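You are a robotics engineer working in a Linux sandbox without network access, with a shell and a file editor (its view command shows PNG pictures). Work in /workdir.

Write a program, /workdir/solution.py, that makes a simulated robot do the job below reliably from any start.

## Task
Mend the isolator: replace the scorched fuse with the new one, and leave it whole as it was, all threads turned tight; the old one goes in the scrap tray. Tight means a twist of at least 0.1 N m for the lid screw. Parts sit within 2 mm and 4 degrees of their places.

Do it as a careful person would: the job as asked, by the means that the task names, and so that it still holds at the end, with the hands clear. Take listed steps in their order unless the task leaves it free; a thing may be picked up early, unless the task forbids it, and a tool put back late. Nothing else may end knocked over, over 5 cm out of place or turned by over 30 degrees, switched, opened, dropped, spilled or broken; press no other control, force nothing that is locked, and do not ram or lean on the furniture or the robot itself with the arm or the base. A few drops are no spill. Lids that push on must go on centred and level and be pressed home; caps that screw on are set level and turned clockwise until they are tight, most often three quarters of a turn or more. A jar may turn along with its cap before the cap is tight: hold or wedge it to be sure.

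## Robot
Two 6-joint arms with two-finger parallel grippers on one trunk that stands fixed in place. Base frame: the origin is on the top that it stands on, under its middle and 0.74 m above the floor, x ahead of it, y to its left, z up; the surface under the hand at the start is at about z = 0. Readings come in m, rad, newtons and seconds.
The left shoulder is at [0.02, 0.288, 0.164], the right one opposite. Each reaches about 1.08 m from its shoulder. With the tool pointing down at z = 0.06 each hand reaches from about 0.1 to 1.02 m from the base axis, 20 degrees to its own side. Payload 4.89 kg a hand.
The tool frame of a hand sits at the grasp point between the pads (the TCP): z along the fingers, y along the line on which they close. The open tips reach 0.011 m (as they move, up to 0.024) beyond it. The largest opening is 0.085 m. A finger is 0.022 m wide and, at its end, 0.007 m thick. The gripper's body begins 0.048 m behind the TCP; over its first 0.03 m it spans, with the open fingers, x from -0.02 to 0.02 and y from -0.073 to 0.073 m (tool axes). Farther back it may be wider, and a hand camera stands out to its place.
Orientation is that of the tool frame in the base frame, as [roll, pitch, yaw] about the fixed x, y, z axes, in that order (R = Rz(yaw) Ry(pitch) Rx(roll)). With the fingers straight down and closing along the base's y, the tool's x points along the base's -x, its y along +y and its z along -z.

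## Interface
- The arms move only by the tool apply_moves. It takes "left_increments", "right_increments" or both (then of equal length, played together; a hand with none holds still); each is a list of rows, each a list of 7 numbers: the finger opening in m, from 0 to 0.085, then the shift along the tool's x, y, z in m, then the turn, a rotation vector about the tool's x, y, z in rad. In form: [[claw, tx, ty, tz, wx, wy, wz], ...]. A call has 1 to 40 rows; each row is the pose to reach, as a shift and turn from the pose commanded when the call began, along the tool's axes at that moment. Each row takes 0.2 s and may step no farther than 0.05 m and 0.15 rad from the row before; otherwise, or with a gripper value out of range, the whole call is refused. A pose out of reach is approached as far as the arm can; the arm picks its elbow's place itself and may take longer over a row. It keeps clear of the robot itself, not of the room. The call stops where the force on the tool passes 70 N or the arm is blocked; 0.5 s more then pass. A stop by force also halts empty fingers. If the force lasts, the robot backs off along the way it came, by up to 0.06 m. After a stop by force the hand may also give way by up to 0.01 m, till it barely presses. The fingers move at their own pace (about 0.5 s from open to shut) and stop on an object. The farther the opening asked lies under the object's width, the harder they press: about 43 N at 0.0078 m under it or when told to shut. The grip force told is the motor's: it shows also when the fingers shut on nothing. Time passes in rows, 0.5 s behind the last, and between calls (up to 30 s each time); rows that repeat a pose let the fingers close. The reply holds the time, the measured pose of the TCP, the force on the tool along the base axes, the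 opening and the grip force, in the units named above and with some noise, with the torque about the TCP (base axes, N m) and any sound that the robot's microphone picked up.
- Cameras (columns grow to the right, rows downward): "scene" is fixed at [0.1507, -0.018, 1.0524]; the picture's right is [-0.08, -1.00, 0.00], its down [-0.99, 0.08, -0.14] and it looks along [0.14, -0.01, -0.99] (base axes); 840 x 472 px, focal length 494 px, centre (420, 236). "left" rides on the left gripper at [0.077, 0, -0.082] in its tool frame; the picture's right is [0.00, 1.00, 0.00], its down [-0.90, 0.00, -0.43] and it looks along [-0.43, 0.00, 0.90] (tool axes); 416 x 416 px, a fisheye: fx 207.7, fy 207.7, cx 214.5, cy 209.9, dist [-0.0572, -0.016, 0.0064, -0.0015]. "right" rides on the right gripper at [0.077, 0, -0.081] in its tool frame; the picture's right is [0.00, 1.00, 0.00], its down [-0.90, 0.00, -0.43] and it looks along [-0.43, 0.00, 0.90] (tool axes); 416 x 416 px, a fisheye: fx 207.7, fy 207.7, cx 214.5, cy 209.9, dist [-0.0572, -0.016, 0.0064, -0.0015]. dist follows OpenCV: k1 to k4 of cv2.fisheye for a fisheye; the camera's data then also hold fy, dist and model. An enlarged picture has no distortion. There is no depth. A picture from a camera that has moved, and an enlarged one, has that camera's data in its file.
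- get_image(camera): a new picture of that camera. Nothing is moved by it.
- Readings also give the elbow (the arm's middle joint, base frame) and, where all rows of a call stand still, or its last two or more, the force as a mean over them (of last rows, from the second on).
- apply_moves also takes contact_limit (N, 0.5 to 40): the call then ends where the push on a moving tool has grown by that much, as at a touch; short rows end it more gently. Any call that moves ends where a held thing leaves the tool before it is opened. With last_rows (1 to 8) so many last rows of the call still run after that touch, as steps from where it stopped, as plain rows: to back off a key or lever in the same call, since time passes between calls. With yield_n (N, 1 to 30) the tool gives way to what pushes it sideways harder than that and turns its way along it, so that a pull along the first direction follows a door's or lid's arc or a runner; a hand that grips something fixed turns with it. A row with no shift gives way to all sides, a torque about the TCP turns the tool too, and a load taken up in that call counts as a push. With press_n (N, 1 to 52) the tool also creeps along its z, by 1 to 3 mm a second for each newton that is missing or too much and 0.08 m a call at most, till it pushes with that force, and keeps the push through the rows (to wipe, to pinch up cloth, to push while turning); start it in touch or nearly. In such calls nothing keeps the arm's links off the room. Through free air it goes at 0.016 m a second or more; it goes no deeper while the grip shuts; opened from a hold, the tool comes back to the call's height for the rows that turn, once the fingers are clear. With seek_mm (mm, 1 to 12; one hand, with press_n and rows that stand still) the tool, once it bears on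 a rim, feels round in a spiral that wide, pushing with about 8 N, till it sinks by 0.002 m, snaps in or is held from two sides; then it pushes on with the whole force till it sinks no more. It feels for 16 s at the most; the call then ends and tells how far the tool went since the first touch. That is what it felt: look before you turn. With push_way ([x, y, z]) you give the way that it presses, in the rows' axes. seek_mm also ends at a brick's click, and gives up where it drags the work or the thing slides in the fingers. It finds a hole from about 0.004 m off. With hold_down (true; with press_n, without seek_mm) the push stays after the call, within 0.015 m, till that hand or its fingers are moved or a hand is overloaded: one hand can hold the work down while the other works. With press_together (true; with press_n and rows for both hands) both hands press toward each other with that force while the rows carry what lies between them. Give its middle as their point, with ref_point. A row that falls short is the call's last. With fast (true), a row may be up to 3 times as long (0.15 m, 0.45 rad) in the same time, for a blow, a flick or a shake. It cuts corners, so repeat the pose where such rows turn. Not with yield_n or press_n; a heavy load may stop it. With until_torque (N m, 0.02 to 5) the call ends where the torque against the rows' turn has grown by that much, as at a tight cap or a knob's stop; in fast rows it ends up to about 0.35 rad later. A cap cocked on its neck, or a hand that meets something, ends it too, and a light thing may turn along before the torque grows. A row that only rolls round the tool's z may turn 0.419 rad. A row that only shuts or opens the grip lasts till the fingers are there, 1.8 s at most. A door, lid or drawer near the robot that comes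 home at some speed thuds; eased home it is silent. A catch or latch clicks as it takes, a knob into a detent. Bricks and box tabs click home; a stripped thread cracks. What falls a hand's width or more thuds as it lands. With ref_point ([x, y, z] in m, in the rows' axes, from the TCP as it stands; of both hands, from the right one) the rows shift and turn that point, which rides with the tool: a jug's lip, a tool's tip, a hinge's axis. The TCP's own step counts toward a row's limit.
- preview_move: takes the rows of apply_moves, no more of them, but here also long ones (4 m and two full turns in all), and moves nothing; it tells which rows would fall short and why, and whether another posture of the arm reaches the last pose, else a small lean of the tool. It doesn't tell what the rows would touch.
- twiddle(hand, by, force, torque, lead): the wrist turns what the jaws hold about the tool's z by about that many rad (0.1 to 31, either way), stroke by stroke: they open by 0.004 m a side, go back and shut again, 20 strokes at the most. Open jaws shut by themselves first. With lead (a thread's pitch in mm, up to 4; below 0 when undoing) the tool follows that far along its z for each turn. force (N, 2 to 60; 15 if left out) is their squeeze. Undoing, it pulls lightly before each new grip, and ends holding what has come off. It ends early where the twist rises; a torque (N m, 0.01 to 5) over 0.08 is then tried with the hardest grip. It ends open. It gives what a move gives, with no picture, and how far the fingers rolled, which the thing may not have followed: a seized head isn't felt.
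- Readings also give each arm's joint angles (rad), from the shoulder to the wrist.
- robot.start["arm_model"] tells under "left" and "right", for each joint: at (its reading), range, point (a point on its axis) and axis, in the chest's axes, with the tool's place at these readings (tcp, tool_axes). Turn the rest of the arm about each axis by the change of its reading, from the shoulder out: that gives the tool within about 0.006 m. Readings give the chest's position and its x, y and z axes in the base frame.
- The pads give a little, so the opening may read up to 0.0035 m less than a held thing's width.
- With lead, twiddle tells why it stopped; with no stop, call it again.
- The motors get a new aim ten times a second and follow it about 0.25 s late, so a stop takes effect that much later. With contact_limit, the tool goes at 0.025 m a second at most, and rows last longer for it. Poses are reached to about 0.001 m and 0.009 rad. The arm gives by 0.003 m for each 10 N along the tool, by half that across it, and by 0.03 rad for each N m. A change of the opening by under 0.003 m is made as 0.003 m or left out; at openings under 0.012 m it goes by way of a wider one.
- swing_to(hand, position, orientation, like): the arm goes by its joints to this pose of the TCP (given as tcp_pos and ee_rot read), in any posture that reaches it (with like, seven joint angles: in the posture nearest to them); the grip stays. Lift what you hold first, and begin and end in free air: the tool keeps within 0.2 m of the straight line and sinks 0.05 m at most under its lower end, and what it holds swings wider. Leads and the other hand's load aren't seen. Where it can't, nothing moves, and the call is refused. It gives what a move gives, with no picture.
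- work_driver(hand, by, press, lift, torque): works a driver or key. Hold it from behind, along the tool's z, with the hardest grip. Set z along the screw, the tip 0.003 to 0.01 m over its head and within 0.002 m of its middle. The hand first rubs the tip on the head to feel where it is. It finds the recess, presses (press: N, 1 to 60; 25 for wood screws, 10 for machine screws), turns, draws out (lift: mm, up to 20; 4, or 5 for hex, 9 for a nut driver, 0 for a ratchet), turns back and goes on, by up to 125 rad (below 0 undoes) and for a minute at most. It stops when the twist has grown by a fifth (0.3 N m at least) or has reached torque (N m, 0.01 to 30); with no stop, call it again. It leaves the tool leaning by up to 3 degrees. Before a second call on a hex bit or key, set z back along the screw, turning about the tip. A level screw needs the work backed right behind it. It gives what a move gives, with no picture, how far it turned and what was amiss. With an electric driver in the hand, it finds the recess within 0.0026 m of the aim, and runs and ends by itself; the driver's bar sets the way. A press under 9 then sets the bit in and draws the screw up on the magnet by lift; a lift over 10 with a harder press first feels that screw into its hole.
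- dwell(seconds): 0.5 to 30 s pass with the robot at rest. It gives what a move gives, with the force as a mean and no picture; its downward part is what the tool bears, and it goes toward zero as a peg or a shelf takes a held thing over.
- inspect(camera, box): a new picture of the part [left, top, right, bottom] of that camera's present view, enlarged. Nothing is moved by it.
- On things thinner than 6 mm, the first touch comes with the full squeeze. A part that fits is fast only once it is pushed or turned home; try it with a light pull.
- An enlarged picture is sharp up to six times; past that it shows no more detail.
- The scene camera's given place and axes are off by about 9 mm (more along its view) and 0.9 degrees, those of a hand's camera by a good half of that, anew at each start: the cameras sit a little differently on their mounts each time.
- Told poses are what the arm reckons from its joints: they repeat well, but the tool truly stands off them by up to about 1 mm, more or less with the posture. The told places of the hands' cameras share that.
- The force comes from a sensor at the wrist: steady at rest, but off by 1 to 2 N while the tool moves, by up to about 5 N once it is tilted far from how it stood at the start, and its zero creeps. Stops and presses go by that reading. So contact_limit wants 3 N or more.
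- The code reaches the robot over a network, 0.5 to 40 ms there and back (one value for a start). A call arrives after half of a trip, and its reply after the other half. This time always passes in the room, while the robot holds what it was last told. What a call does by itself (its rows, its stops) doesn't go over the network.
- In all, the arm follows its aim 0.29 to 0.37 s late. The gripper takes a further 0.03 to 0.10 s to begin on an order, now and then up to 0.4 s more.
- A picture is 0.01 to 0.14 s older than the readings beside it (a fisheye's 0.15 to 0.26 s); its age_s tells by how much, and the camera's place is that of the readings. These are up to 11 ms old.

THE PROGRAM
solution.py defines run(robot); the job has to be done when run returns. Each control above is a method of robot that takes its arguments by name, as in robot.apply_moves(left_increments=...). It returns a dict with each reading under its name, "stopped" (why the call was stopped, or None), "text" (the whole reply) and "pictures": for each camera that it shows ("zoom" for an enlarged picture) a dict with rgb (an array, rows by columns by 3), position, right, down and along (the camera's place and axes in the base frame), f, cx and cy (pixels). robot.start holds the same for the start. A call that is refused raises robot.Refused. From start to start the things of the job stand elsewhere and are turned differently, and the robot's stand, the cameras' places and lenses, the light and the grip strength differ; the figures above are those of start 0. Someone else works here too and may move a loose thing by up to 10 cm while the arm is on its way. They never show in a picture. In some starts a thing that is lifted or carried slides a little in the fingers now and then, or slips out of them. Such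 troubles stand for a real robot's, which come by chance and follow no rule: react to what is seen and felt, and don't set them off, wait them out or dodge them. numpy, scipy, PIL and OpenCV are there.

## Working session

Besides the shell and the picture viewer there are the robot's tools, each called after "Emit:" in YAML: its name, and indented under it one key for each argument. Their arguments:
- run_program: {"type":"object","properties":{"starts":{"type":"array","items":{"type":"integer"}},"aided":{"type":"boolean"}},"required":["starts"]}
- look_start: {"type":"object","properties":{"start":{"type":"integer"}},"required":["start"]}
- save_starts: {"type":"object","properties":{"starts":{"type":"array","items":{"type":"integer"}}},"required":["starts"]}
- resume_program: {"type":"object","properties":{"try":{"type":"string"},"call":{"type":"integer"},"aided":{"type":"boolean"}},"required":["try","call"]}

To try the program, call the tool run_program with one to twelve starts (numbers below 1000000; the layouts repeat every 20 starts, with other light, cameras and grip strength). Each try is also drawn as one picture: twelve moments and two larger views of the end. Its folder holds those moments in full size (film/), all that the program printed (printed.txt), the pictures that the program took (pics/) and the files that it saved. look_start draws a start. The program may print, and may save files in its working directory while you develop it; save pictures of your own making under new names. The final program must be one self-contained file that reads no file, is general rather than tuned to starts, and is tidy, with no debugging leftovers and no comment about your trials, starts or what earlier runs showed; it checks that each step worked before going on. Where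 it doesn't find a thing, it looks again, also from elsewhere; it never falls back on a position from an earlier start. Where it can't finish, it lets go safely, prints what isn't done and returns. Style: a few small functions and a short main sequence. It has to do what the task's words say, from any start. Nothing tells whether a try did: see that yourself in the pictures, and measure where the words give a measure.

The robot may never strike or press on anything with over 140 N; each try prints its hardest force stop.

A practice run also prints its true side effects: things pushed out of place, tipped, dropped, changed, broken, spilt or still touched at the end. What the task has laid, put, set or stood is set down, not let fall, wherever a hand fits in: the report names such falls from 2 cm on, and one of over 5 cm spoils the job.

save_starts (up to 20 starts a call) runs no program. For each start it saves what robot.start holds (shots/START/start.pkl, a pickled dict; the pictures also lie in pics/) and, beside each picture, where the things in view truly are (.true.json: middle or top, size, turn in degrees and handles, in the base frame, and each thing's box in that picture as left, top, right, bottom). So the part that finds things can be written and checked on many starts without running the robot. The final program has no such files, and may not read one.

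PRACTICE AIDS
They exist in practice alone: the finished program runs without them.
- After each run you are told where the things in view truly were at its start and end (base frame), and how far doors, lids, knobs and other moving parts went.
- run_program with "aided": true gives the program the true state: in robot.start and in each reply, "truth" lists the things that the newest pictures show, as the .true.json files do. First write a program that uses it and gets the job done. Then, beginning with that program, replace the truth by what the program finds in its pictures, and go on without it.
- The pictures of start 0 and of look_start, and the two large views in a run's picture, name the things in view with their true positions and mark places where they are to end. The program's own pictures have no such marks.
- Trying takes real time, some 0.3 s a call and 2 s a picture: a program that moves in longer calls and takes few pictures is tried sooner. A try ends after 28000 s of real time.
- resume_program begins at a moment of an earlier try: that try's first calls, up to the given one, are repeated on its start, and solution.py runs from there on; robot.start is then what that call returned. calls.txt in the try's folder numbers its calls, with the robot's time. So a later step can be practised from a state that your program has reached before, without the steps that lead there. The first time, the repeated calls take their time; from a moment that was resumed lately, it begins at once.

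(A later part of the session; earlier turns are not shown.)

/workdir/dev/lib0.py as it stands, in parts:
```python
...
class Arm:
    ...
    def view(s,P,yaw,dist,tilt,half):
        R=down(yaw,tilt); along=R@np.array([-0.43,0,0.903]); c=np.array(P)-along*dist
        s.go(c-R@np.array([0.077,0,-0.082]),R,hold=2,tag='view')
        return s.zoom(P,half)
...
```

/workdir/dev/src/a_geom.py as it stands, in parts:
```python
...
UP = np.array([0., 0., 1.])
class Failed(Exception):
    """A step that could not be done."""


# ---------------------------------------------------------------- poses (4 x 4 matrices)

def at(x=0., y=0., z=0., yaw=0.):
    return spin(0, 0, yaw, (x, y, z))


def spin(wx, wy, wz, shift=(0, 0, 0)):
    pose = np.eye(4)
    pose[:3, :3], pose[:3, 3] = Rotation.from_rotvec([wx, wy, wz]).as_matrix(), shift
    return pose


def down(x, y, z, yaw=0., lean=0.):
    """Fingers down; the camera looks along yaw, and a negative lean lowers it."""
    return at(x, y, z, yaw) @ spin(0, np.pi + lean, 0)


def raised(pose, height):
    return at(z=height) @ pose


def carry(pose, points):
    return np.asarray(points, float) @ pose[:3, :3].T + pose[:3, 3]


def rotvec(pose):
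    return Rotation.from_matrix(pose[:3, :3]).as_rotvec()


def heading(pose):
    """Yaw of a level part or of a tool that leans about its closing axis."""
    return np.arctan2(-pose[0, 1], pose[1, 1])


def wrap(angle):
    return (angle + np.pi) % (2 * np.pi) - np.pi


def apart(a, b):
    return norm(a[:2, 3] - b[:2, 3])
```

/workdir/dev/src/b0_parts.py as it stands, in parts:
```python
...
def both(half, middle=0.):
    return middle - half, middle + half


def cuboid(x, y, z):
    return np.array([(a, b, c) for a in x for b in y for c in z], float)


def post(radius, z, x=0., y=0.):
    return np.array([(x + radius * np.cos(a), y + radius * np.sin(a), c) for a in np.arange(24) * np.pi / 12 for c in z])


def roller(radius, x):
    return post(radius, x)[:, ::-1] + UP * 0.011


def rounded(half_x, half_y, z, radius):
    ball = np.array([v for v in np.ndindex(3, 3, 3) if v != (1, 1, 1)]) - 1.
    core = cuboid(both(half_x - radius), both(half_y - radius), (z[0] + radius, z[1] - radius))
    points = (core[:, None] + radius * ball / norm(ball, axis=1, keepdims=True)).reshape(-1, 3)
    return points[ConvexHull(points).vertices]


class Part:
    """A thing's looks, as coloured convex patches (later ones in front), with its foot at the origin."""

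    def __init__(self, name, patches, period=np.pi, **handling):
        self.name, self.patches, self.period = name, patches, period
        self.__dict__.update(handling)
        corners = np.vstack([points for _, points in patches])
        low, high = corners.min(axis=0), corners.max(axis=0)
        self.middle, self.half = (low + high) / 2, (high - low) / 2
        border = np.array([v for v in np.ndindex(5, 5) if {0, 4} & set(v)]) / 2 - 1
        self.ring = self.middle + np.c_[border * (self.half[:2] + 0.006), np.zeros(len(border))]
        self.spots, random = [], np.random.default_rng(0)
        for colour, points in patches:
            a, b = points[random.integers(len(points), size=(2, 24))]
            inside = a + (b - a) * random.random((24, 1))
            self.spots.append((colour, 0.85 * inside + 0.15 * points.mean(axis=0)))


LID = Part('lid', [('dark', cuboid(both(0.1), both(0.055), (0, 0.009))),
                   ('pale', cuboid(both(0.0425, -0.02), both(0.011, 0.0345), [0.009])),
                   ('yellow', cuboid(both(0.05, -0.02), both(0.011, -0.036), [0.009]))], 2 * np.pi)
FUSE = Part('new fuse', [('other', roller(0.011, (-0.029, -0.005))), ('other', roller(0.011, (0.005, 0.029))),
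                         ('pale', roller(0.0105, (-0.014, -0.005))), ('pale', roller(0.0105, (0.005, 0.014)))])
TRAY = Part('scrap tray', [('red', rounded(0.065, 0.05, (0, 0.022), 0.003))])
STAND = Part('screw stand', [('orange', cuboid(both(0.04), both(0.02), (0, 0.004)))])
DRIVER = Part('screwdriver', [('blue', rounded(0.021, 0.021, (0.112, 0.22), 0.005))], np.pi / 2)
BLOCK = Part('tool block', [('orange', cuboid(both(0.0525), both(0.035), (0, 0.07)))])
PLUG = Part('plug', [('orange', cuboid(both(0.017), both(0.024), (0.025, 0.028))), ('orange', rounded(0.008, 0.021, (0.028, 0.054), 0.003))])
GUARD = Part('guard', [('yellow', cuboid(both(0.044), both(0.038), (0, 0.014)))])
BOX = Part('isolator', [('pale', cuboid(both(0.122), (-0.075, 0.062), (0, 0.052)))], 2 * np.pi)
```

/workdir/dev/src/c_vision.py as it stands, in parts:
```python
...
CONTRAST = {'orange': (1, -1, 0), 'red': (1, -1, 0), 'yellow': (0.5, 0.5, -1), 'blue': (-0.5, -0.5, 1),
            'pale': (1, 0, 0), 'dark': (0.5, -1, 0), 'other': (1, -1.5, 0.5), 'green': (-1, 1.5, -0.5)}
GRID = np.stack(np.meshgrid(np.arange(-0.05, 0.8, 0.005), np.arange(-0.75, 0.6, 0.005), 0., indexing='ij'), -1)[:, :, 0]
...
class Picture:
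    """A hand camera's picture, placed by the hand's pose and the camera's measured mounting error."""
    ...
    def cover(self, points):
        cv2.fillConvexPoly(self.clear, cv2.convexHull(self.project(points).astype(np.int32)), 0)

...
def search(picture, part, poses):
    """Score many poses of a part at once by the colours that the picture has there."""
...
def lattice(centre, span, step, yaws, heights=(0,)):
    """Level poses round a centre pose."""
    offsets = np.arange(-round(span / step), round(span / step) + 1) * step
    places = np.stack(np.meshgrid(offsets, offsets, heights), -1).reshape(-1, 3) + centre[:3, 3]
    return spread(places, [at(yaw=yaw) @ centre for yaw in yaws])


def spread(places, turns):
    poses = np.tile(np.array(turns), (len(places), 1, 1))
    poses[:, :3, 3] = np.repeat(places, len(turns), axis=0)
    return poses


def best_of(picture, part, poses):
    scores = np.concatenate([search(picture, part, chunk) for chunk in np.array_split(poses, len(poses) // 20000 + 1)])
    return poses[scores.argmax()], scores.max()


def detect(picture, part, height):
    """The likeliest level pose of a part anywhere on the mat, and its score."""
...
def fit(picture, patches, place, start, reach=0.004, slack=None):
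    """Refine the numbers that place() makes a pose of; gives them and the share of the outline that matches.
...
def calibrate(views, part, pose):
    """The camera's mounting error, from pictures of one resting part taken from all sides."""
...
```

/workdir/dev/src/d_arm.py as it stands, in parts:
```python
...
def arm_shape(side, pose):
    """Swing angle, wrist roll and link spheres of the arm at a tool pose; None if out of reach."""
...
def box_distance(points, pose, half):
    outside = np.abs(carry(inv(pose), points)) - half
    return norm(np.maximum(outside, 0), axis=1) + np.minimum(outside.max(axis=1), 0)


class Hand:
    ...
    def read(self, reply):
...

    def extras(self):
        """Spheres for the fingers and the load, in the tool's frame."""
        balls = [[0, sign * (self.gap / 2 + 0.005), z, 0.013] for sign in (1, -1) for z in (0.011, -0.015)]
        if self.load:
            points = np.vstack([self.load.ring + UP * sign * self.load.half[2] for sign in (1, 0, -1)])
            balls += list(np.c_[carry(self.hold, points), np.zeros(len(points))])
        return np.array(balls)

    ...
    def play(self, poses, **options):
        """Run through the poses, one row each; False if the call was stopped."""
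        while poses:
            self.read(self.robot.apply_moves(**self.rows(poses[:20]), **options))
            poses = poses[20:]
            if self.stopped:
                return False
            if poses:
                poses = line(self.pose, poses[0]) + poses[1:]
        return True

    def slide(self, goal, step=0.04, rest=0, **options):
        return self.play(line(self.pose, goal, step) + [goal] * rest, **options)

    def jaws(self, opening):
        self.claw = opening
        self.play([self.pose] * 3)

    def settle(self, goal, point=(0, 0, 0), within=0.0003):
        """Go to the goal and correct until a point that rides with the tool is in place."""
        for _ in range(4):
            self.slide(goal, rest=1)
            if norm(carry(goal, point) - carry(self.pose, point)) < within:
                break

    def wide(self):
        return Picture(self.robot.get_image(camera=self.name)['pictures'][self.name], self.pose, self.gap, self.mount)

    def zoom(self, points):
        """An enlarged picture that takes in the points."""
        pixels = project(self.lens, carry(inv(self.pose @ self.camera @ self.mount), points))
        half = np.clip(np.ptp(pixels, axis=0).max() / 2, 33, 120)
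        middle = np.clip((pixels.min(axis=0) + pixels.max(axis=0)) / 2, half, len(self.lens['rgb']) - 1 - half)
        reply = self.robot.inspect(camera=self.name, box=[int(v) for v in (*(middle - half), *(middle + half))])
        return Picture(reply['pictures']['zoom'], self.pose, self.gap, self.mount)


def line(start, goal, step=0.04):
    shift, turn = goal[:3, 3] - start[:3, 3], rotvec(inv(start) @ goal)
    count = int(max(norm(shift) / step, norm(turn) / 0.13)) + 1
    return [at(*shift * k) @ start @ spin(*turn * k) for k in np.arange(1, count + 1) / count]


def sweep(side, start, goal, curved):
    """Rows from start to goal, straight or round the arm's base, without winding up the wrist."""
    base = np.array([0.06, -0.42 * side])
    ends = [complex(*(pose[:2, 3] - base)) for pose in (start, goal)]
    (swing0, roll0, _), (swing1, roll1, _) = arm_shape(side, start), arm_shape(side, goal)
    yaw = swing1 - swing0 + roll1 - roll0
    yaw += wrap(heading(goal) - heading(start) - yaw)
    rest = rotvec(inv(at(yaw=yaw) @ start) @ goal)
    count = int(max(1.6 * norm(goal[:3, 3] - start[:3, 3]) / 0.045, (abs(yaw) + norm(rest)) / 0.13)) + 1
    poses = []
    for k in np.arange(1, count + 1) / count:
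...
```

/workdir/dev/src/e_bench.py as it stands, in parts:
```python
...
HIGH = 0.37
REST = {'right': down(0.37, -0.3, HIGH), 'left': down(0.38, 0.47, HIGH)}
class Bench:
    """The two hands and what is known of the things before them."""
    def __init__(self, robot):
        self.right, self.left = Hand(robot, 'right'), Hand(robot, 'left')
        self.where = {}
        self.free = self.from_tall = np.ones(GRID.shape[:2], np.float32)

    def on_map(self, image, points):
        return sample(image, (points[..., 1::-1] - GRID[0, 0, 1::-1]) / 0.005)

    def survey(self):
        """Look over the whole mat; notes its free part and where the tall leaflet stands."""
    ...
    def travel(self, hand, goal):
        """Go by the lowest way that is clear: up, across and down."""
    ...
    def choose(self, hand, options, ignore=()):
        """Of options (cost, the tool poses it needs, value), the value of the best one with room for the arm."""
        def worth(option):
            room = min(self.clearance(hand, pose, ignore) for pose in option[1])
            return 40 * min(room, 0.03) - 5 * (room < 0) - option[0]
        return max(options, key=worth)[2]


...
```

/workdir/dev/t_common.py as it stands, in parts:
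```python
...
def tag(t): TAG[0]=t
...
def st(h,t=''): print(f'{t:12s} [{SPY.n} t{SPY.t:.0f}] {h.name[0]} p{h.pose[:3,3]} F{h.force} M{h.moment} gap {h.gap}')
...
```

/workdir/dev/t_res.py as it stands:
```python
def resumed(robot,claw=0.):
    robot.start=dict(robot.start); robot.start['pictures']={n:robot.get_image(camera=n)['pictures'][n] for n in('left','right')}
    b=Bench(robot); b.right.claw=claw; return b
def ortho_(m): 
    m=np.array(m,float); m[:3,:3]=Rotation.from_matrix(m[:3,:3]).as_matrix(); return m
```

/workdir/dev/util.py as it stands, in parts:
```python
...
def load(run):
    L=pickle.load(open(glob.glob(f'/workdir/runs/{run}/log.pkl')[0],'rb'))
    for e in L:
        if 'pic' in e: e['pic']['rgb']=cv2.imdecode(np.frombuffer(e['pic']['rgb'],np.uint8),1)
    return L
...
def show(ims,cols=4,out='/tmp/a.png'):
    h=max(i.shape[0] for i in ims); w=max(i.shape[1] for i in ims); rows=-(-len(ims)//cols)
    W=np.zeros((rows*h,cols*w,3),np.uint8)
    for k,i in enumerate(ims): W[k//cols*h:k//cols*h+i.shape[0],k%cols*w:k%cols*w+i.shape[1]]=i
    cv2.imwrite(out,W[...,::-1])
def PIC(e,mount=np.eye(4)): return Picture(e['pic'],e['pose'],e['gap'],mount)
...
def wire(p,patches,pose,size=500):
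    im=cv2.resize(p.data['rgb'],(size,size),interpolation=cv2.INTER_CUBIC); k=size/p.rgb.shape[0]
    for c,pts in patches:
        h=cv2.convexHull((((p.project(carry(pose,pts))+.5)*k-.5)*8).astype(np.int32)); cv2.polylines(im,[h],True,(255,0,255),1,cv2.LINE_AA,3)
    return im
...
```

View /tmp/a.png

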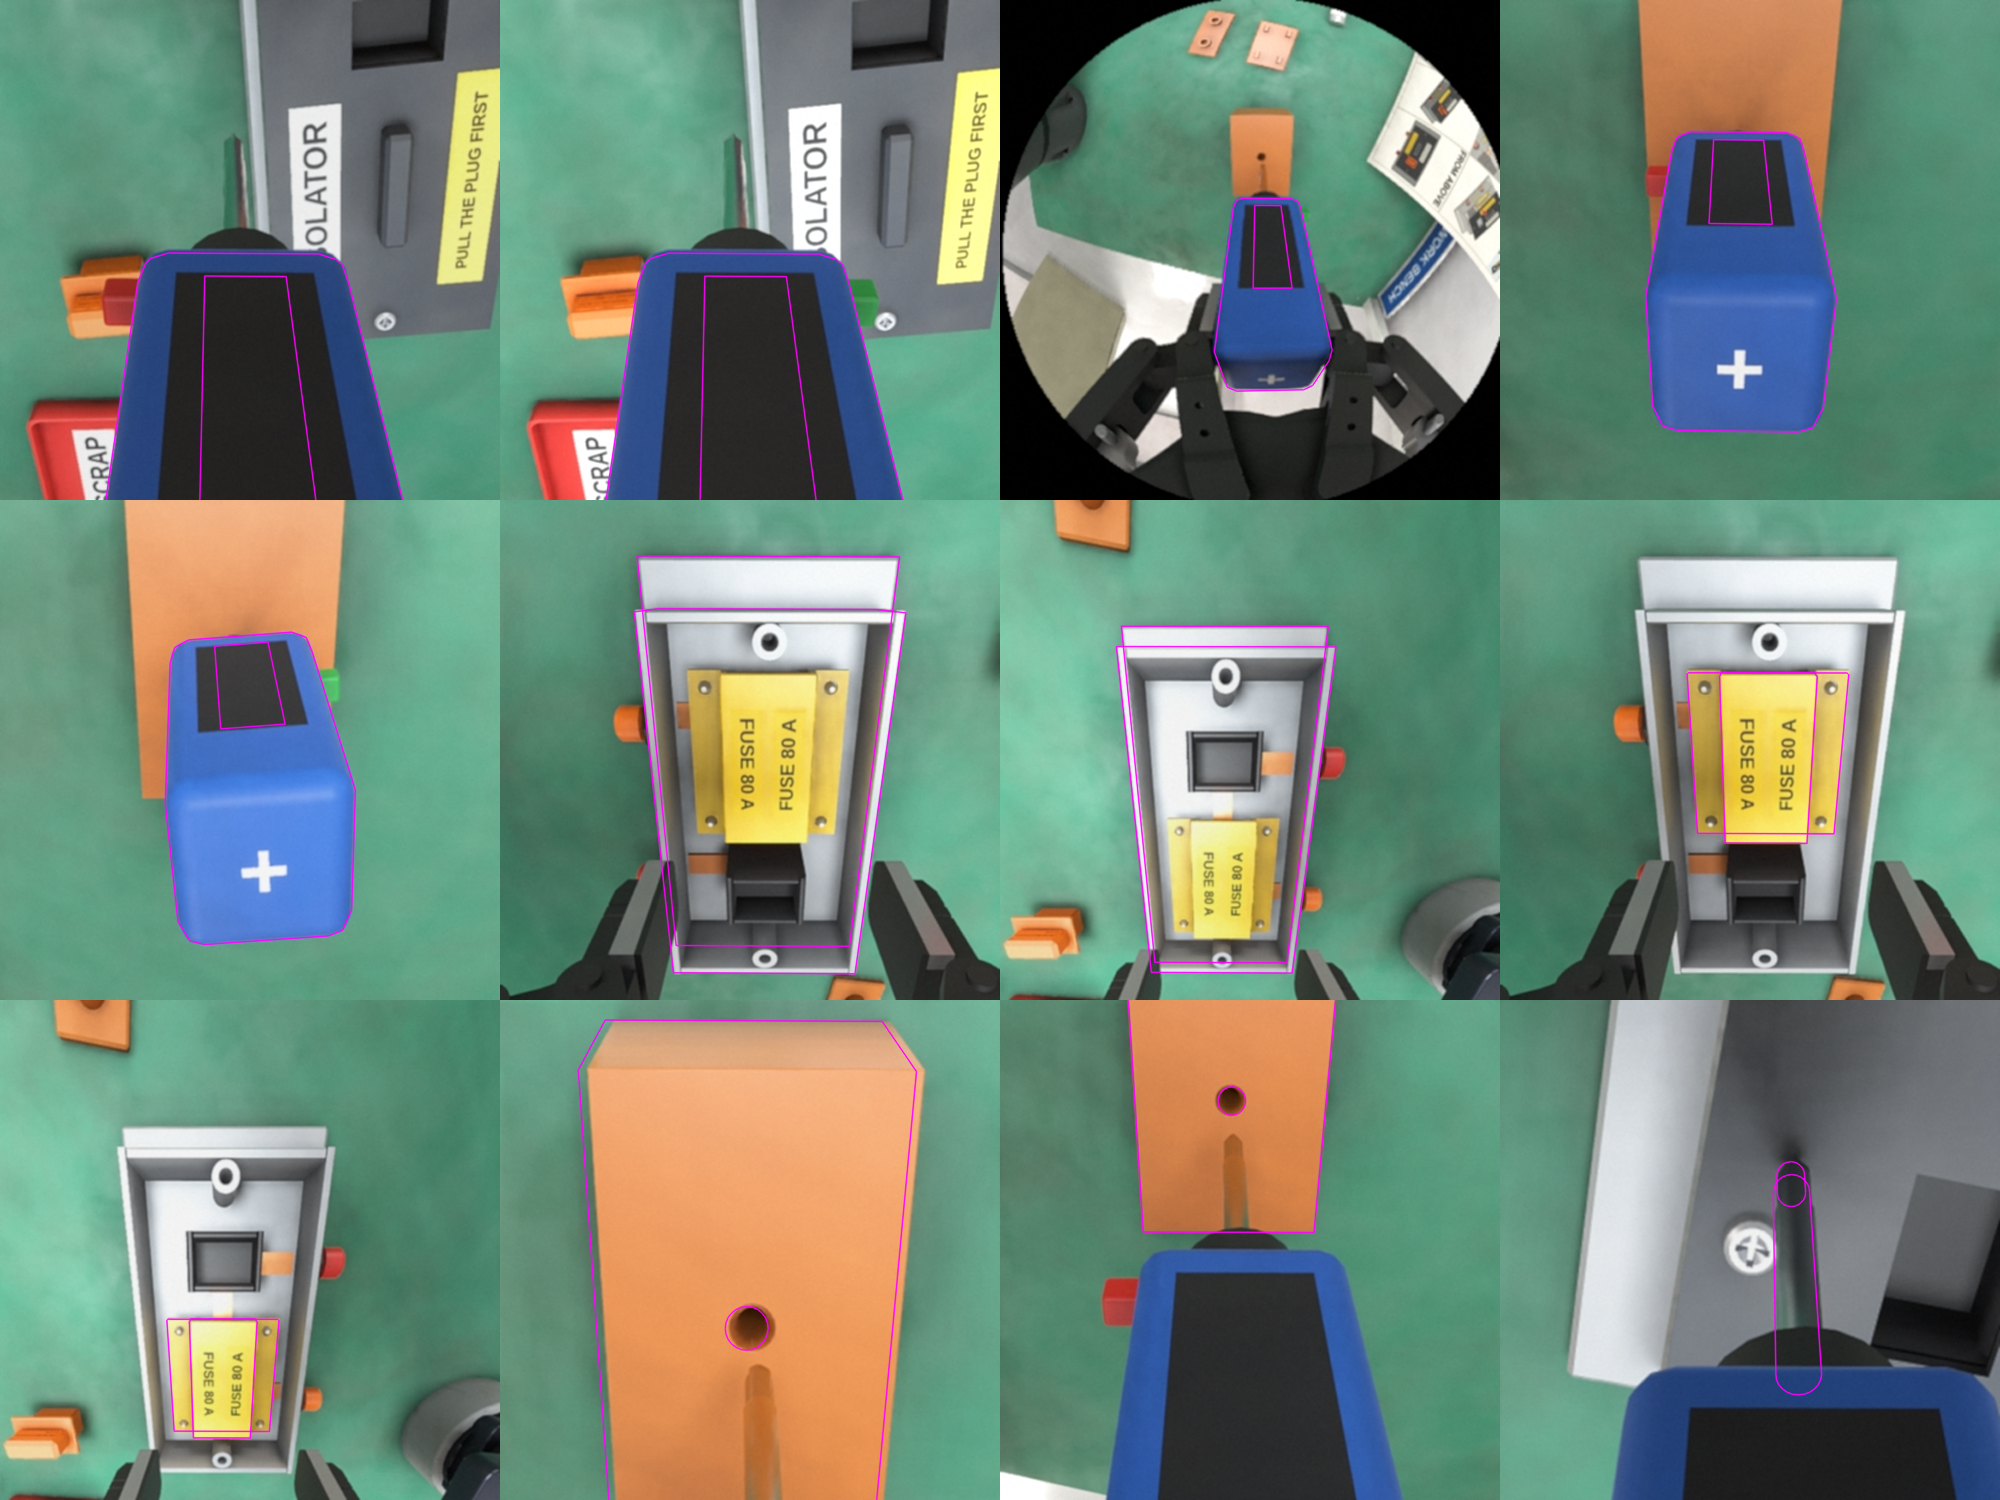

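```bash
cd /workdir/dev; python3 - <<'EOF'
import re
p='src/b0_parts.py'; s=open(p).read()
s=s[:s.index('class Part:')]+'''class Part:
    """A thing's looks, as coloured convex patches (later ones in front) with its foot at the origin, and its handling:
    grip (the tool's pose), width (between the fingers), home (its place in the isolator), lead (how deep it goes in)
    and push (the force that seats it)."""

    def __init__(self, name, patches, period=np.pi, grip=None, width=0., home=None, lead=0., push=8):
        self.name, self.patches, self.period = name, patches, period
        self.grip, self.width, self.home, self.lead, self.push = grip, width, home, lead, push
        corners = np.vstack([points for _, points in patches])
        low, high = corners.min(axis=0), corners.max(axis=0)
        self.middle, self.half = (low + high) / 2, (high - low) / 2
        border = np.array([v for v in np.ndindex(5, 5) if {0, 4} & set(v)]) / 2 - 1
        self.ring = self.middle + np.c_[border * (self.half[:2] + 0.006), np.zeros(len(border))]
        self.spots, random = [], np.random.default_rng(0)
        for colour, points in patches:
            a, b = points[random.integers(len(points), size=(2, 24))]
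            inside = a + (b - a) * random.random((24, 1))
            self.spots.append((colour, 0.85 * inside + 0.15 * points.mean(axis=0)))

    def bounds(self, margin=0.):
        return cuboid(*(both(half + margin, middle) for half, middle in zip(self.half, self.middle)))


def fuse(name, body):
    patches = [('other', roller(0.011, (-0.029, -0.005))), ('other', roller(0.011, (0.005, 0.029))), *body]
    return Part(name, patches, grip=down(0, 0, 0.0265), width=0.022, home=at(-0.03, 0, 0.0165), lead=0.012, push=45)


LID = Part('lid', [('dark', cuboid(both(0.1), both(0.055), (0.006, 0.009))),
                   ('pale', cuboid(both(0.0425, -0.02), both(0.011, 0.0345), [0.009])),
                   ('yellow', cuboid(both(0.05, -0.02), both(0.011, -0.036), [0.009]))], 2 * np.pi,
           grip=down(-0.01, 0, 0.035), width=0.012, home=at(z=0.046), lead=0.014)
PLUG = Part('plug', [('orange', rounded(0.017, 0.024, (0.0273, 0.0317), 0.001)),
                     ('orange', rounded(0.008, 0.0197, (0.03, 0.054), 0.003))],
            grip=down(0, 0, 0.058, np.pi / 2), width=0.016, home=at(0.048, 0, 0.03), lead=0.025, push=50)
GUARD = Part('guard', [('yellow', cuboid(both(0.043), both(0.0377), (0, 0.004))),
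                       ('yellow', cuboid(both(0.0433), both(0.022), (0.002, 0.014)))],
             grip=down(0, 0, 0.0255), width=0.044, home=at(-0.03, 0, 0.03), lead=0.012)
NEW_FUSE = fuse('new fuse', [('pale', roller(0.0105, (-0.014, -0.005))), ('pale', roller(0.0105, (0.005, 0.014)))])
OLD_FUSE = fuse('scorched fuse', [('other', roller(0.0105, both(0.006)))])
BOX = Part('isolator', [('other', cuboid(both(0.122), both(0.0624), (0, 0.006))),
                        ('other', cuboid(both(0.0995), both(0.0546), (0.006, 0.052)))])
TRAY = Part('scrap tray', [('red', rounded(0.065, 0.05, (0, 0.022), 0.003))])
BLOCK = Part('tool block', [('orange', cuboid(both(0.0525), both(0.035), (0, 0.07)))])
DRIVER = Part('screwdriver', [('blue', rounded(0.021, 0.021, (0.113, 0.22), 0.006))],
              grip=down(0, 0, 0.194, 0, -0.26), width=0.042, home=at(z=0.006))
DOCK = Part('screwdriver in its block', BLOCK.patches + [('blue', carry(DRIVER.home, DRIVER.patches[0][1]))])
BIT = [('black', post(0.0032, (0.014, 0.06))), ('black', np.vstack([post(0.0025, (0.005, 0.015)), [0, 0, 0]]))]
'''
open(p,'w').write(s)
p='src/c_vision.py'; s=open(p).read()
s=s.replace("'green': (-1, 1.5, -0.5)}","'black': (-0.2, -0.2, -0.6)}")
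open(p,'w').write(s)
p='src/a_geom.py'; s=open(p).read()
s=s.replace('''    """A step that could not be done."""
''','''    """A step that could not be done."""


class Lost(Failed):
    """What the hand held has left the fingers."""
''')
open(p,'w').write(s)

p='src/d_arm.py'; s=open(p).read()
s=s.replace('''            points = np.vstack([self.load.ring + UP * sign * self.load.half[2] for sign in (1, 0, -1)])
''','''            points = np.vstack([self.load.ring + UP * sign * self.load.half[2] for sign in (1, 0, -1)] + [[0, 0, 0]])
''')
s=s.replace('''            poses = poses[20:]
            if self.stopped:''','''            poses = poses[20:]
            if self.load and self.gap < self.load.width - 0.006:
                raise Lost(f'the {self.load.name} slipped out of the fingers')
            if self.stopped:''')
s=s.replace('''    def settle(self''','''    def press(self, force, goal=None, rows=6, **options):
        """Push straight down with that force."""
        way = [float(v) for v in -self.pose[2, :3]]
        self.play([self.pose if goal is None else goal] * rows, press_n=force, push_way=way, **options)

    def settle(self''')
s=s.replace('''    def extras(self):''','''    @property
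    def held(self):
        """The pose of the load."""
        return self.pose @ self.hold

    def extras(self):''')
s=s.replace('''        return Picture(reply['pictures']['zoom'], self.pose, self.gap, self.mount)
''','''        return Picture(reply['pictures']['zoom'], self.pose, self.gap, self.mount)

    def gauge(self):
        """Measure how the load sits between the pads, where it can slide and swivel."""
        part, pads = self.load, self.pose @ at(z=0.008)
        picture = self.zoom(carry(self.held, part.bounds(0.008)))

        def slid(n):
            return pads @ spin(n[3], n[2], n[4], (n[0], n[5], n[1])) @ inv(pads) @ self.held
        steps = np.arange(-4, 5)
        tries = np.array([(0.002 * x, 0.003 * z, 0.05 * turn, 0, 0, 0) for x in steps for z in steps for turn in steps])
        scores = search(picture, part, np.array([slid(n) for n in tries]))
        fits = [fit(picture, part.patches, slid, start, slack=np.array([0.002, 0.001, 0.02, 0.003, 0.003, 0.0003]))
                for start in (np.zeros(6), tries[scores.argmax()])]
        numbers, quality = fits[fits[1][1] > fits[0][1] + 0.05]
        print('   gauge', part.name, numbers * 1e3, [round(f[1], 2) for f in fits]) #DEV
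        if quality > 0.4:
            self.hold = inv(self.pose) @ slid(numbers)
''')
open(p,'w').write(s)
EOF
cat > src/f_handle.py <<'EOF'


# ---------------------------------------------------------------- finding things

def note(bench, part, pose):
    """Record where a part rests; what is fitted in it goes along."""
    if part is LID and LID in bench.fitted:
        part, pose = BOX, pose @ inv(LID.home)
    if part is DOCK:
        part, bench.where[DRIVER] = BLOCK, pose @ DRIVER.home
    bench.where[part] = pose
    if part is BOX:
        bench.where.update({inner: pose @ inner.home for inner in bench.fitted})


def landmark(bench, part):
    """What to look at to locate a part, and where that was seen last."""
    if part is BOX or part in bench.fitted:
        part = LID if LID in bench.fitted else BOX
    return part, bench.where.get(part)


def unmasked(hand, picture):
    """The picture without what the hand holds."""
    for _, points in hand.load.patches if hand.load else ():
        picture.cover(carry(hand.held, 1.1 * points - 0.1 * points.mean(axis=0)))
    return picture


def sight(bench, part):
    """Measure a resting part from where the right hand is; False if it is not about where it was."""
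    hand, (mark, guess) = bench.right, landmark(bench, part)
    picture = unmasked(hand, hand.zoom(carry(guess, mark.bounds(0.012))))
    near, score = best_of(picture, mark, lattice(guess, 0.012, 0.002, np.radians(np.arange(-9, 10, 3))))
    tilt = 0.05 if mark is DRIVER else 1e-5

    def place(n):
        return near @ at(*mark.middle) @ spin(n[3], n[4], n[2], (n[0], n[1], 0)) @ at(*-mark.middle)
    numbers, quality = fit(picture, mark.patches, place, np.zeros(5), slack=np.array([1, 1, 1, tilt, tilt]))
    print('   sight', mark.name, (place(numbers) - guess)[:2, 3] * 1e3, np.round([np.degrees(wrap(heading(place(numbers)) - heading(guess))), score, quality], 2)) #DEV
    if score < 0.4 or quality < 0.45:
        return False
    note(bench, mark, place(numbers))
    return True


def spot(bench, part, pictures):
    """Search whole pictures for a part; False if none shows it."""
    mark, last = landmark(bench, part)
    if mark in (DRIVER, BLOCK) and bench.right.load is not DRIVER:
        mark = DOCK
    height = LID.home[2, 3] if mark in bench.fitted else 0
    pose, score = max((detect(unmasked(bench.right, picture), mark, height) for picture in pictures), key=lambda found: found[1])
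    print('   spot', mark.name, None if pose is None else (pose[:3, 3], np.degrees(heading(pose))), score) #DEV
    if score < 0.55:
        return False
    if mark.period < 2 * np.pi and np.cos(heading(pose) - (-np.pi / 2 if last is None else heading(last))) < 0:
        pose = pose @ at(yaw=np.pi)
    note(bench, mark, pose)
    return True


def seek(bench, part):
    """Look for a part round the hand, then over the whole mat."""
    if not spot(bench, part, [bench.right.wide()]) and not spot(bench, part, bench.survey()):
        raise Failed(f'the {part.name} is not to be seen')


def visit(bench, part, view):
    """Bring the right hand to the pose that view() gives for the part's place, and measure the part from there."""
    for _ in range(5):
        place = bench.where[part]
        bench.travel(bench.right, view(place))
        if not sight(bench, part):
            seek(bench, part)
        elif apart(place, bench.where[part]) < 0.008:
            return bench.where[part]
    raise Failed(f'the {part.name} is not to be made out')


def get_ready(bench):
    """Raise the hands, find the things, and measure on the lid how the right camera sits on its mount."""
    hand = bench.right
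    for each in (bench.left, hand):
        each.slide(raised(each.pose, HIGH - each.pose[2, 3]))
    bench.travel(bench.left, REST['left'])
    pictures = bench.survey()
    for part in (BOX, DRIVER, TRAY, NEW_FUSE):
        if not spot(bench, part, pictures):
            seek(bench, part)
    for _ in range(3):
        lid, views = bench.where[LID], []
        for roll, z, side, ahead in ((2.4, 0.19, 0, 0.02), (0.8, 0.3, 0.12, 0), (-0.8, 0.3, -0.12, 0), (-2.4, 0.19, 0, 0.02)):
            yaw = arm_shape(1, down(*lid[:2, 3], z))[0] + roll
            poses = [at(*lid[:2, 3], z + extra, yaw) @ down(ahead, side * sign, 0) for extra in (0, 0.06, 0.12) for sign in (1, -1)]
            bench.travel(hand, bench.choose(hand, [(3 * pose[2, 3], [pose], pose) for pose in poses]))
            views.append(hand.zoom(carry(lid, LID.ring)))
        mount, lid, error = calibrate(views, LID, lid)
        print('   cal', np.degrees(rotvec(mount)), mount[:3, 3] * 1e3, error) #DEV
        if error < 0.6:
            hand.mount = mount
            return note(bench, LID, lid)
        seek(bench, LID)
    raise Failed('the camera could not be measured in')


# ---------------------------------------------------------------- taking and placing

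def reversals(part):
    return [np.eye(4), at(yaw=np.pi)][:1 if part is DRIVER else 2]


def best_grip(bench, part, place):
    """The grip that leaves the arm room here and in the isolator, with the camera away from the left hand."""
    places = [place] + ([bench.where[BOX] @ part.home] if part in (LID, GUARD, PLUG) else [])
    grips = [turn @ part.grip for turn in reversals(part)]
    return bench.choose(bench.right, [(0.3 * (place @ grip)[1, 0] * (part is OLD_FUSE) + 0.1 * abs(twist(place @ grip)),
                                       [each @ grip for each in places], grip) for grip in grips], [part])


def twist(pose):
    shape = arm_shape(1, pose)
    return shape[1] if shape else np.pi


def grasp(bench, part):
    """Close the right hand on a part."""
    hand = bench.right
    for _ in range(4):
        hand.claw = part.width + (0.028 if part is DRIVER else 0.014)
        place = visit(bench, part, lambda place: raised(place @ best_grip(bench, part, place), 0.11))
        goal = place @ best_grip(bench, part, place)
        if part is DRIVER:
            goal = at(*goal[:3, 3], heading(place)) @ down(0, 0, 0, 0, -0.26)
        hand.settle(raised(goal, 0.035))
        if hand.slide(goal, step=0.005, rest=1, contact_limit=6):
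            opening = hand.claw
            hand.jaws(0)
            st(hand, 'grasp') #DEV
            if abs(hand.gap - part.width) < 0.003:
                hand.load, hand.hold = part, inv(hand.pose) @ place
                return hand.gauge()
            hand.jaws(opening)
        hand.slide(raised(hand.pose, 0.06))
    raise Failed(f'the {part.name} could not be gripped')


def release(bench):
    """Let go of the load where it rests, and rise."""
    hand = bench.right
    part, hand.load = hand.load, None
    hand.jaws(part.width + (0.028 if part is DRIVER else 0.014))
    hand.slide(raised(hand.pose, 0.06), step=0.02)


def hold_down(bench):
    """Press the isolator on the bench with the left hand's fingertips."""
    hand, box = bench.left, bench.where[BOX]
    spots = [at(-0.028, 0, 0.072)] if LID in bench.fitted else [at(yaw=end) @ at(-0.094, 0, 0.052) for end in (0, np.pi)]
    poses = [(abs(yaw), box @ place @ down(0, 0, 0.003, yaw, -0.6) @ at(z=-0.024)) for place in spots for yaw in np.arange(-3, 4) * 0.4]
    goal = bench.choose(hand, [(0.3 * cost, [pose, raised(pose, 0.02) @ at(z=-0.1)], pose) for cost, pose in poses], [BOX, *bench.fitted])
    hand.jaws(0)
    bench.travel(hand, raised(goal, 0.02) @ at(z=-0.1))
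    hand.slide(raised(goal, 0.02))
    hand.slide(raised(goal, -0.012), step=0.004, contact_limit=5)
    st(hand, 'hold touch'); print('   ', (hand.pose - goal)[:3, 3] * 1e3) #DEV
    if not hand.stopped or hand.pose[2, 3] > goal[2, 3] + 0.008:
        raise Failed('the isolator could not be held down')
    hand.press(45, hold_down=True)


def withdraw_left(bench):
    hand = bench.left
    hand.slide(raised(hand.pose, 0.03), step=0.01)
    hand.slide(hand.pose @ at(z=-0.1))
    bench.travel(hand, REST['left'])


def take(bench, part):
    """Pick a part up; the isolator is held down against one that sits tight in it."""
    hand = bench.right
    grasp(bench, part)
    clear = raised(hand.pose, 0.018)
    if part in bench.fitted and not hand.slide(clear, step=0.002, contact_limit=7):
        if part is LID:
            raise Failed('the lid is still held by a screw')
        hold_down(bench)
        freed = hand.slide(clear, step=0.002)
        withdraw_left(bench)
        if not freed:
            raise Failed(f'the {part.name} does not come out')
    bench.fitted.discard(part)
    hand.slide(raised(clear, 0.065 if part is DRIVER else 0.035), step=0.02)


def lower(bench, place, lead=0., push=0):
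    """Set the load at a place; gives how far above it the load came to rest."""
    hand = bench.right
    bench.travel(hand, raised(place, lead + 0.03) @ inv(hand.hold))
    hand.gauge()
    hand.settle(raised(place, lead + 0.004) @ inv(hand.hold), hand.hold[:3, 3])
    print('   settled', (hand.held - place)[:3, 3] * 1e3) #DEV
    hand.slide(raised(place, -0.004) @ inv(hand.hold), step=0.003, contact_limit=4)
    print('   touched', (hand.held - place)[:3, 3] * 1e3, hand.force) #DEV
    if push:
        hand.press(8)
        print('   pressed', (hand.held - place)[:3, 3] * 1e3, hand.force) #DEV
        if push > 8 and hand.held[2, 3] < place[2, 3] + lead - 0.003:
            hand.press(push, rows=10)
            print('   pushed', (hand.held - place)[:3, 3] * 1e3, hand.force) #DEV
    return hand.held[2, 3] - place[2, 3]


def free_place(bench):
    """A bare place on the mat for the load, near the isolator."""
    hand, part = bench.right, bench.right.load
    points = GRID[40:130:4, 60:220:4].reshape(-1, 3)
    poses = spread(points, [at(yaw=heading(hand.held) + turn) for turn in (0, 0.6, -0.6)])
    footprint = np.einsum('nij,kj->nki', poses[:, :3, :3], np.vstack([part.ring, part.ring / 2])) + poses[:, None, :3, 3]
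    room = bench.on_map(bench.free, footprint)
    for other, place in bench.where.items():
        if other is not part:
            distance = box_distance(footprint.reshape(-1, 3) * [1, 1, 0], at(z=-place[2, 3]) @ place, other.half + UP)
            room = np.minimum(room, distance.reshape(room.shape))
    cost = norm(poses[:, :2, 3] - bench.where[BOX][:2, 3], axis=1) - 8 * np.minimum(room.min(axis=1), 0.04)
    return bench.choose(hand, [(3 * cost[k], [poses[k] @ inv(hand.hold)], poses[k]) for k in np.argsort(cost)[:150]])


def park(bench):
    """Set the load down on the mat."""
    hand = bench.right
    for _ in range(3):
        place = free_place(bench)
        if lower(bench, place, 0.01) < 0.004:
            bench.where[hand.load] = place
            return release(bench)
        hand.slide(raised(hand.pose, 0.04))
        bench.free[norm(GRID - place[:3, 3], axis=2) < 0.06] = 0
    raise Failed(f'there is no free place for the {hand.load.name}')


def remove(bench, part):
    take(bench, part)
    park(bench)


def scrap_old_fuse(bench):
    hand = bench.right
    take(bench, OLD_FUSE)

    def inside(tray):
        places = [tray @ at(0, 0, 0.004, yaw) for yaw in np.arange(4) * np.pi / 2]
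        return bench.choose(hand, [(0.1 * abs(twist(place @ inv(hand.hold))), [place @ inv(hand.hold)], place) for place in places], [TRAY])
    place = inside(visit(bench, TRAY, lambda tray: raised(inside(tray), 0.13) @ inv(hand.hold)))
    if abs(lower(bench, place, 0.01)) > 0.005:
        raise Failed('the scorched fuse does not reach the bottom of the tray')
    bench.where[OLD_FUSE] = place
    release(bench)


def install(bench, part):
    """Put a part in its place in the isolator."""
    hand = bench.right
    for _ in range(3):
        visit(bench, BOX, lambda box: raised(box @ best_grip(bench, LID, box), 0.14))
        take(bench, part)
        places = [bench.where[BOX] @ part.home @ turn for turn in reversals(part)[:2 if part is NEW_FUSE else 1]]
        place = bench.choose(hand, [(0.1 * abs(twist(place @ inv(hand.hold))), [place @ inv(hand.hold)], place) for place in places], [BOX])
        for _ in range(2):
            if lower(bench, place, part.lead, part.push) < 0.002:
                bench.fitted.add(part)
                note(bench, BOX, bench.where[BOX])
                return release(bench)
            hand.slide(raised(place, part.lead + 0.03) @ inv(hand.hold), step=0.01)
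        park(bench)
    raise Failed(f'the {part.name} does not go home')
EOF
cat > src/g_driver.py <<'EOF'


# ---------------------------------------------------------------- the screwdriver

def set_way(bench, inward):
    """Push the driver's bar over with a left finger: its green end in to drive in, its red end to drive out."""
    right, left = bench.right, bench.left
    bench.travel(right, at(0.3, -0.1, 0.135, np.pi / 2) @ inv(right.hold))
    right.gauge()
    right.slide(at(0.3, -0.1, 0.135, np.pi / 2) @ inv(right.hold))
    astride = down(0.3, -0.1, 0.232, -np.pi / 2, -1.0) @ at(z=-0.005)
    left.claw = 0.085
    bench.travel(left, astride @ at(z=-0.15))
    if left.slide(astride, contact_limit=5):
        left.slide(at(x=0.023 if inward else -0.023) @ astride, step=0.002, rest=1, contact_limit=9)
        st(left, 'bar') #DEV
        left.slide(astride)
    left.slide(astride @ at(z=-0.15))
    bench.travel(left, REST['left'])


def aim(bench, end):
    """Feel and see where the bit's tip is, on the lid beside a screw; gives the driver's pose on the lid at the screw."""
    hand = bench.right

    def beside(box):
        places = [at(*carry(box, (end * 0.075, 0, 0.055)), yaw) for yaw in np.arange(12) * np.pi / 6]
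        return bench.choose(hand, [(0.2 * abs(twist(place @ inv(hand.hold))), [place @ inv(hand.hold)], place) for place in places])
    place = beside(visit(bench, BOX, lambda box: raised(beside(box), 0.03) @ inv(hand.hold)))
    hand.gauge()
    hand.slide(raised(place, 0.01) @ inv(hand.hold))
    if hand.slide(raised(place, -0.01) @ inv(hand.hold), step=0.003, contact_limit=3.5):
        raise Failed('the bit does not meet the lid')
    print('   lid touch', (hand.held - place)[:3, 3] * 1e3) #DEV
    hand.hold = hand.hold @ at(z=place[2, 3] - hand.held[2, 3])
    hand.slide(raised(hand.pose, 0.006), rest=1)
    picture = hand.zoom(carry(hand.held, post(0.015, (0, 0.02))))
    picture.cover(carry(hand.held, post(0.006, (0.045, 0.1))))

    def swung(n):
        return hand.held @ at(z=0.19) @ spin(n[0], n[1], 0) @ at(z=-0.19)
    numbers, quality = fit(picture, BIT, swung, np.zeros(2))
    print('   tip', (swung(numbers) - hand.held)[:3, 3] * 1e3, quality) #DEV
    if quality > 0.4:
        hand.hold = inv(hand.pose) @ swung(numbers)
    sight(bench, BOX)
    return at(*carry(bench.where[BOX], (end * 0.088, 0, 0.055)), heading(place))


def run_screw(hand, screw, inward):
    """Press the bit on a screw, which runs the motor; True once the screw is tight, or free."""
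    hand.slide(raised(hand.pose, 0.007))
    hand.slide(raised(screw, 0.012) @ inv(hand.hold), rest=1)
    hand.slide(screw @ inv(hand.hold), step=0.003, contact_limit=3.5)
    heights, done = [hand.held[2, 3] - screw[2, 3]], False
    print('   touch', (hand.held - screw)[:3, 3] * 1e3) #DEV
    while not done and len(heights) < 14:
        engaged = heights[-1] < 0.0068 if inward else min(heights) < 0.0032
        if not engaged and len(heights) > 5:
            break
        search_round = (0, 0), (0, 0), (1, 0), (-1, 0), (0, 1), (0, -1)
        miss = (screw - hand.held)[:2, 3] + 0.0012 * np.array(search_round[len(heights)]) if not engaged else (0, 0)
        hand.press(10, at(*miss) @ hand.pose, rows=3)
        heights.append(hand.held[2, 3] - screw[2, 3])
        print('   run', (hand.held - screw)[:3, 3] * 1e3, hand.force, hand.moment) #DEV
        if inward:
            done = heights[-1] < 0.0025 and 'click' in hand.text
        else:
            done = len(heights) > 3 and heights[-1] > min(heights) + 0.002 and heights[-1] < heights[-3] + 0.0003
    hand.slide(raised(hand.pose, 0.025), step=0.005)
    return done


def stow_driver(bench):
    hand = bench.right
    for _ in range(3):
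        block = visit(bench, BLOCK, lambda block: raised(block, 0.1) @ inv(hand.hold))
        hand.settle(raised(block, 0.076) @ inv(hand.hold), hand.hold[:3, 3], 0.0005)
        hand.slide(raised(block, 0.007) @ inv(hand.hold), step=0.005, contact_limit=8)
        print('   stow', (hand.held - block)[:3, 3] * 1e3, hand.force) #DEV
        if hand.held[2, 3] < 0.011:
            note(bench, DOCK, block)
            return release(bench)
        hand.slide(raised(block, 0.1) @ inv(hand.hold), step=0.01)
        aim(bench, 1)
    raise Failed('the screwdriver does not go into its block')


def work_screws(bench, inward):
    """Tighten or undo both lid screws; undone, they stay in the lid's holes."""
    take(bench, DRIVER)
    set_way(bench, inward)
    for end in (1, -1):
        for attempt in range(4):
            if run_screw(bench.right, aim(bench, end), inward):
                break
            if attempt == 1:
                set_way(bench, inward)
        else:
            raise Failed('a lid screw does not turn')
    stow_driver(bench)
EOF
cat > src/h_job.py <<'EOF'


# ---------------------------------------------------------------- the job

STEPS = (('find the things', get_ready),
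         ('pull the plug', remove, PLUG),
         ('undo the lid screws', work_screws, False),
         ('take the lid off', remove, LID),
         ('take the guard off', remove, GUARD),
         ('put the scorched fuse in the scrap tray', scrap_old_fuse),
         ('press the new fuse in', install, NEW_FUSE),
         ('put the guard back', install, GUARD),
         ('put the lid back', install, LID),
         ('tighten the lid screws', work_screws, True),
         ('press the plug home', install, PLUG))


def run(robot):
    bench = Bench(robot)
    for index, (name, step, *arguments) in enumerate(STEPS):
        step(bench, *arguments)
    bench.travel(bench.right, REST['right'])
EOF
sed -i 's/        self.where = {}/        self.where, self.fitted = {}, {PLUG, LID, GUARD, OLD_FUSE}/' src/e_bench.py
cat > t5.py <<'EOF'
def main(robot):
    b=Bench(robot)
    for index,(name,step,*args) in enumerate(STEPS):
        print('==',name,SPY.n,round(SPY.t)); tag(name); step(b,*args)
    b.travel(b.right,REST['right']); print('== done',SPY.n,round(SPY.t))
EOF
cat > mk.sh <<'EOF'
#!/bin/bash
# mk.sh test : src/*.py + t_common.py + test -> solution.py ; mk.sh alone : final (without #DEV lines)
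cd /workdir/dev
if [ -z "$1" ]; then cat src/*.py | grep -v '#DEV' > ../solution.py; else cat src/*.py t_common.py t_res.py $1.py > ../solution.py; fi
python3 -m py_compile ../solution.py
EOF
./mk.sh t5
```

```text
(no output)
```

Emit:
run_program:
  starts: [0]
  aided: true

```text
start 0: the program ran to its end; ended at 57 s after 27 calls; force stops 0; side effects: wj service plug is still touched; picture: runs/025_start0/film.png
truly, at the start (base frame, m): isolator middle [0.219, -0.066, 0.026], turned -84.0 degrees; isolator lid middle [0.225, -0.065, 0.059], turned -84.0 degrees; new fuse middle [0.46, -0.15, 0.011], turned -80.0 degrees; lid screw middle [0.216, 0.023, 0.049], turned -84.0 degrees; lid screw middle [0.235, -0.152, 0.049], turned -84.0 degrees; orange service plug middle [0.231, -0.113, 0.057], turned -84.0 degrees; scrap top [0.37, 0.185, 0.004], turned -88.0 degrees; electric cross screwdriver middle [0.434, -0.406, 0.159], turned -72.0 degrees; way bar (green end pushed in: it drives in; red: o middle [0.429, -0.407, 0.108], slid to 0.005 (shut -0.005, open 0.005); leaflet middle [0.692, -0.159, 0.133], turned -90.0 degrees; electric cross screwdriver shaft middle [0.435, -0.406, 0.055], turned to -0.0 degrees (shut 0.0, open 360.0); tool block middle [0.435, -0.405, 0.035], turned -72.0 degrees; fuse rest middle [0.4, -0.255, 0.009], turned -87.0 degrees; scrap tray middle [0.37, 0.185, 0.011], turned -88.0 degrees; screw stand middle [0.315, -0.255, 0.009], turned -92.0 degrees
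truly, at the end (base frame, m): isolator middle [0.219, -0.066, 0.026], turned -84.0 degrees; isolator lid middle [0.225, -0.065, 0.059], turned -84.0 degrees; new fuse middle [0.46, -0.15, 0.011], turned -80.0 degrees; lid screw middle [0.216, 0.023, 0.049], turned -84.0 degrees; lid screw middle [0.235, -0.152, 0.049], turned -84.0 degrees; orange service plug middle [0.231, -0.113, 0.057], turned -84.0 degrees; scrap top [0.37, 0.185, 0.004], turned -88.0 degrees; screw stand middle [0.315, -0.255, 0.009], turned -92.0 degrees; fuse rest middle [0.4, -0.255, 0.009], turned -87.0 degrees; scrap tray middle [0.37, 0.185, 0.011], turned -88.0 degrees; way bar (green end pushed in: it drives in; red: o middle [0.429, -0.407, 0.108], slid to 0.005 (shut -0.005, open 0.005); electric cross screwdriver shaft middle [0.435, -0.406, 0.055], turned to -0.0 degrees (shut 0.0, open 360.0); tool block middle [0.435, -0.405, 0.035], turned -72.0 degrees; electric cross screwdriver middle [0.434, -0.406, 0.159], turned -72.0 degrees
truly, parts that move: way bar (green end pushed in: it drives in; red: o slides from -5 (shut) to 5 (open) mm: 5 at the start, 5 to 5 on the way, 5 at the end; electric cross screwdriver shaft turns from 0 (shut) to 360 (open) degrees: -0 at the start, -0 to -0 on the way, -0 at the end
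== find the things 0 0
   spot lid (array([ 0.2203, -0.0601,  0.046 ]), np.float64(-84.50000000000001)) 0.7897381518072484
   spot screwdriver in its block (array([ 0.44 , -0.446,  0.   ]), np.float64(112.49999999999997)) 0.8540047544297795
   spot scrap tray (array([0.366, 0.188, 0.   ]), np.float64(88.5)) 0.9153431483159586
   spot new fuse (array([ 0.4582, -0.1494,  0.    ]), np.float64(97.49999999999997)) 0.8835163153106413
   cal [ 0.0887 -0.0117  0.0569] [-3.5841  0.9625  0.4344] 0.32862865798592367
== pull the plug 18 43
   sight lid [-0.0002  0.0999] [-0.12  0.79  0.84]
grasp        [26 t57] r p[ 0.2308 -0.1128  0.0877] F[-1.2  2.2  0.8] M[-0.15 -0.1   0.02] gap 0.016
Traceback (most recent call last):
  File "solution.py", line 1012, in run
    try: main(SPY)
         ~~~~^^^^^
  File "solution.py", line 1023, in main
    print('==',name,SPY.n,round(SPY.t)); tag(name); step(b,*args)
                                                    ~~~~^^^^^^^^^
  File "solution.py", line 822, in remove
    take(bench, part)
    ~~~~^^^^^^^^^^^^^
  File "solution.py", line 761, in take
    grasp(bench, part)
    ~~~~~^^^^^^^^^^^^^
  File "solution.py", line 721, in grasp
    return hand.gauge()
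           ~~~~~~~~~~^^
  File "solution.py", line 475, in gauge
    numbers, quality = fits[fits[1][1] > fits[0][1] + 0.05]
                       ~~~~^^^^^^^^^^^^^^^^^^^^^^^^^^^^^^^^
TypeError: list indices must be integers or slices, not numpy.bool
```

```bash
cd /workdir/dev; wc -l src/*; sed -i 's/fits\[fits\[1\]\[1\] > fits\[0\]\[1\] + 0.05\]/fits[1] if fits[1][1] > fits[0][1] + 0.05 else fits[0]/' src/d_arm.py; python3 - <<'EOF'
exec(open('util.py').read())
import time
L=load('025_start0'); P=[PIC(e) for e in L[:3]]; ims=[]
for p in P:
    t=time.time(); pose,sc=detect(p,DOCK,0); print(None if pose is None else (pose[:3,3],np.degrees(heading(pose))),sc,time.time()-t)
    ims.append(wire(p,DOCK.patches,pose if pose is not None else at(0.435,-.405),600))
    print(search(p,DOCK,np.array([at(0.435,-.405,0,np.radians(-72))])))
show(ims,3)
EOF
```

```text
   61 src/a_geom.py
   75 src/b0_parts.py
  205 src/c_vision.py
  161 src/d_arm.py
   77 src/e_bench.py
  276 src/f_handle.py
  101 src/g_driver.py
   22 src/h_job.py
  978 total
(array([ 0.412, -0.417,  0.   ]), np.float64(114.49999999999997)) 0.7752542500683534 0.2929706573486328
[0.7445]
(array([ 0.433, -0.401,  0.   ]), np.float64(110.49999999999999)) 0.7768067173868413 0.34845447540283203
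[0.7071]
(array([ 0.44 , -0.446,  0.   ]), np.float64(112.49999999999997)) 0.8540047544297795 0.250901460647583
[0.7095]
```

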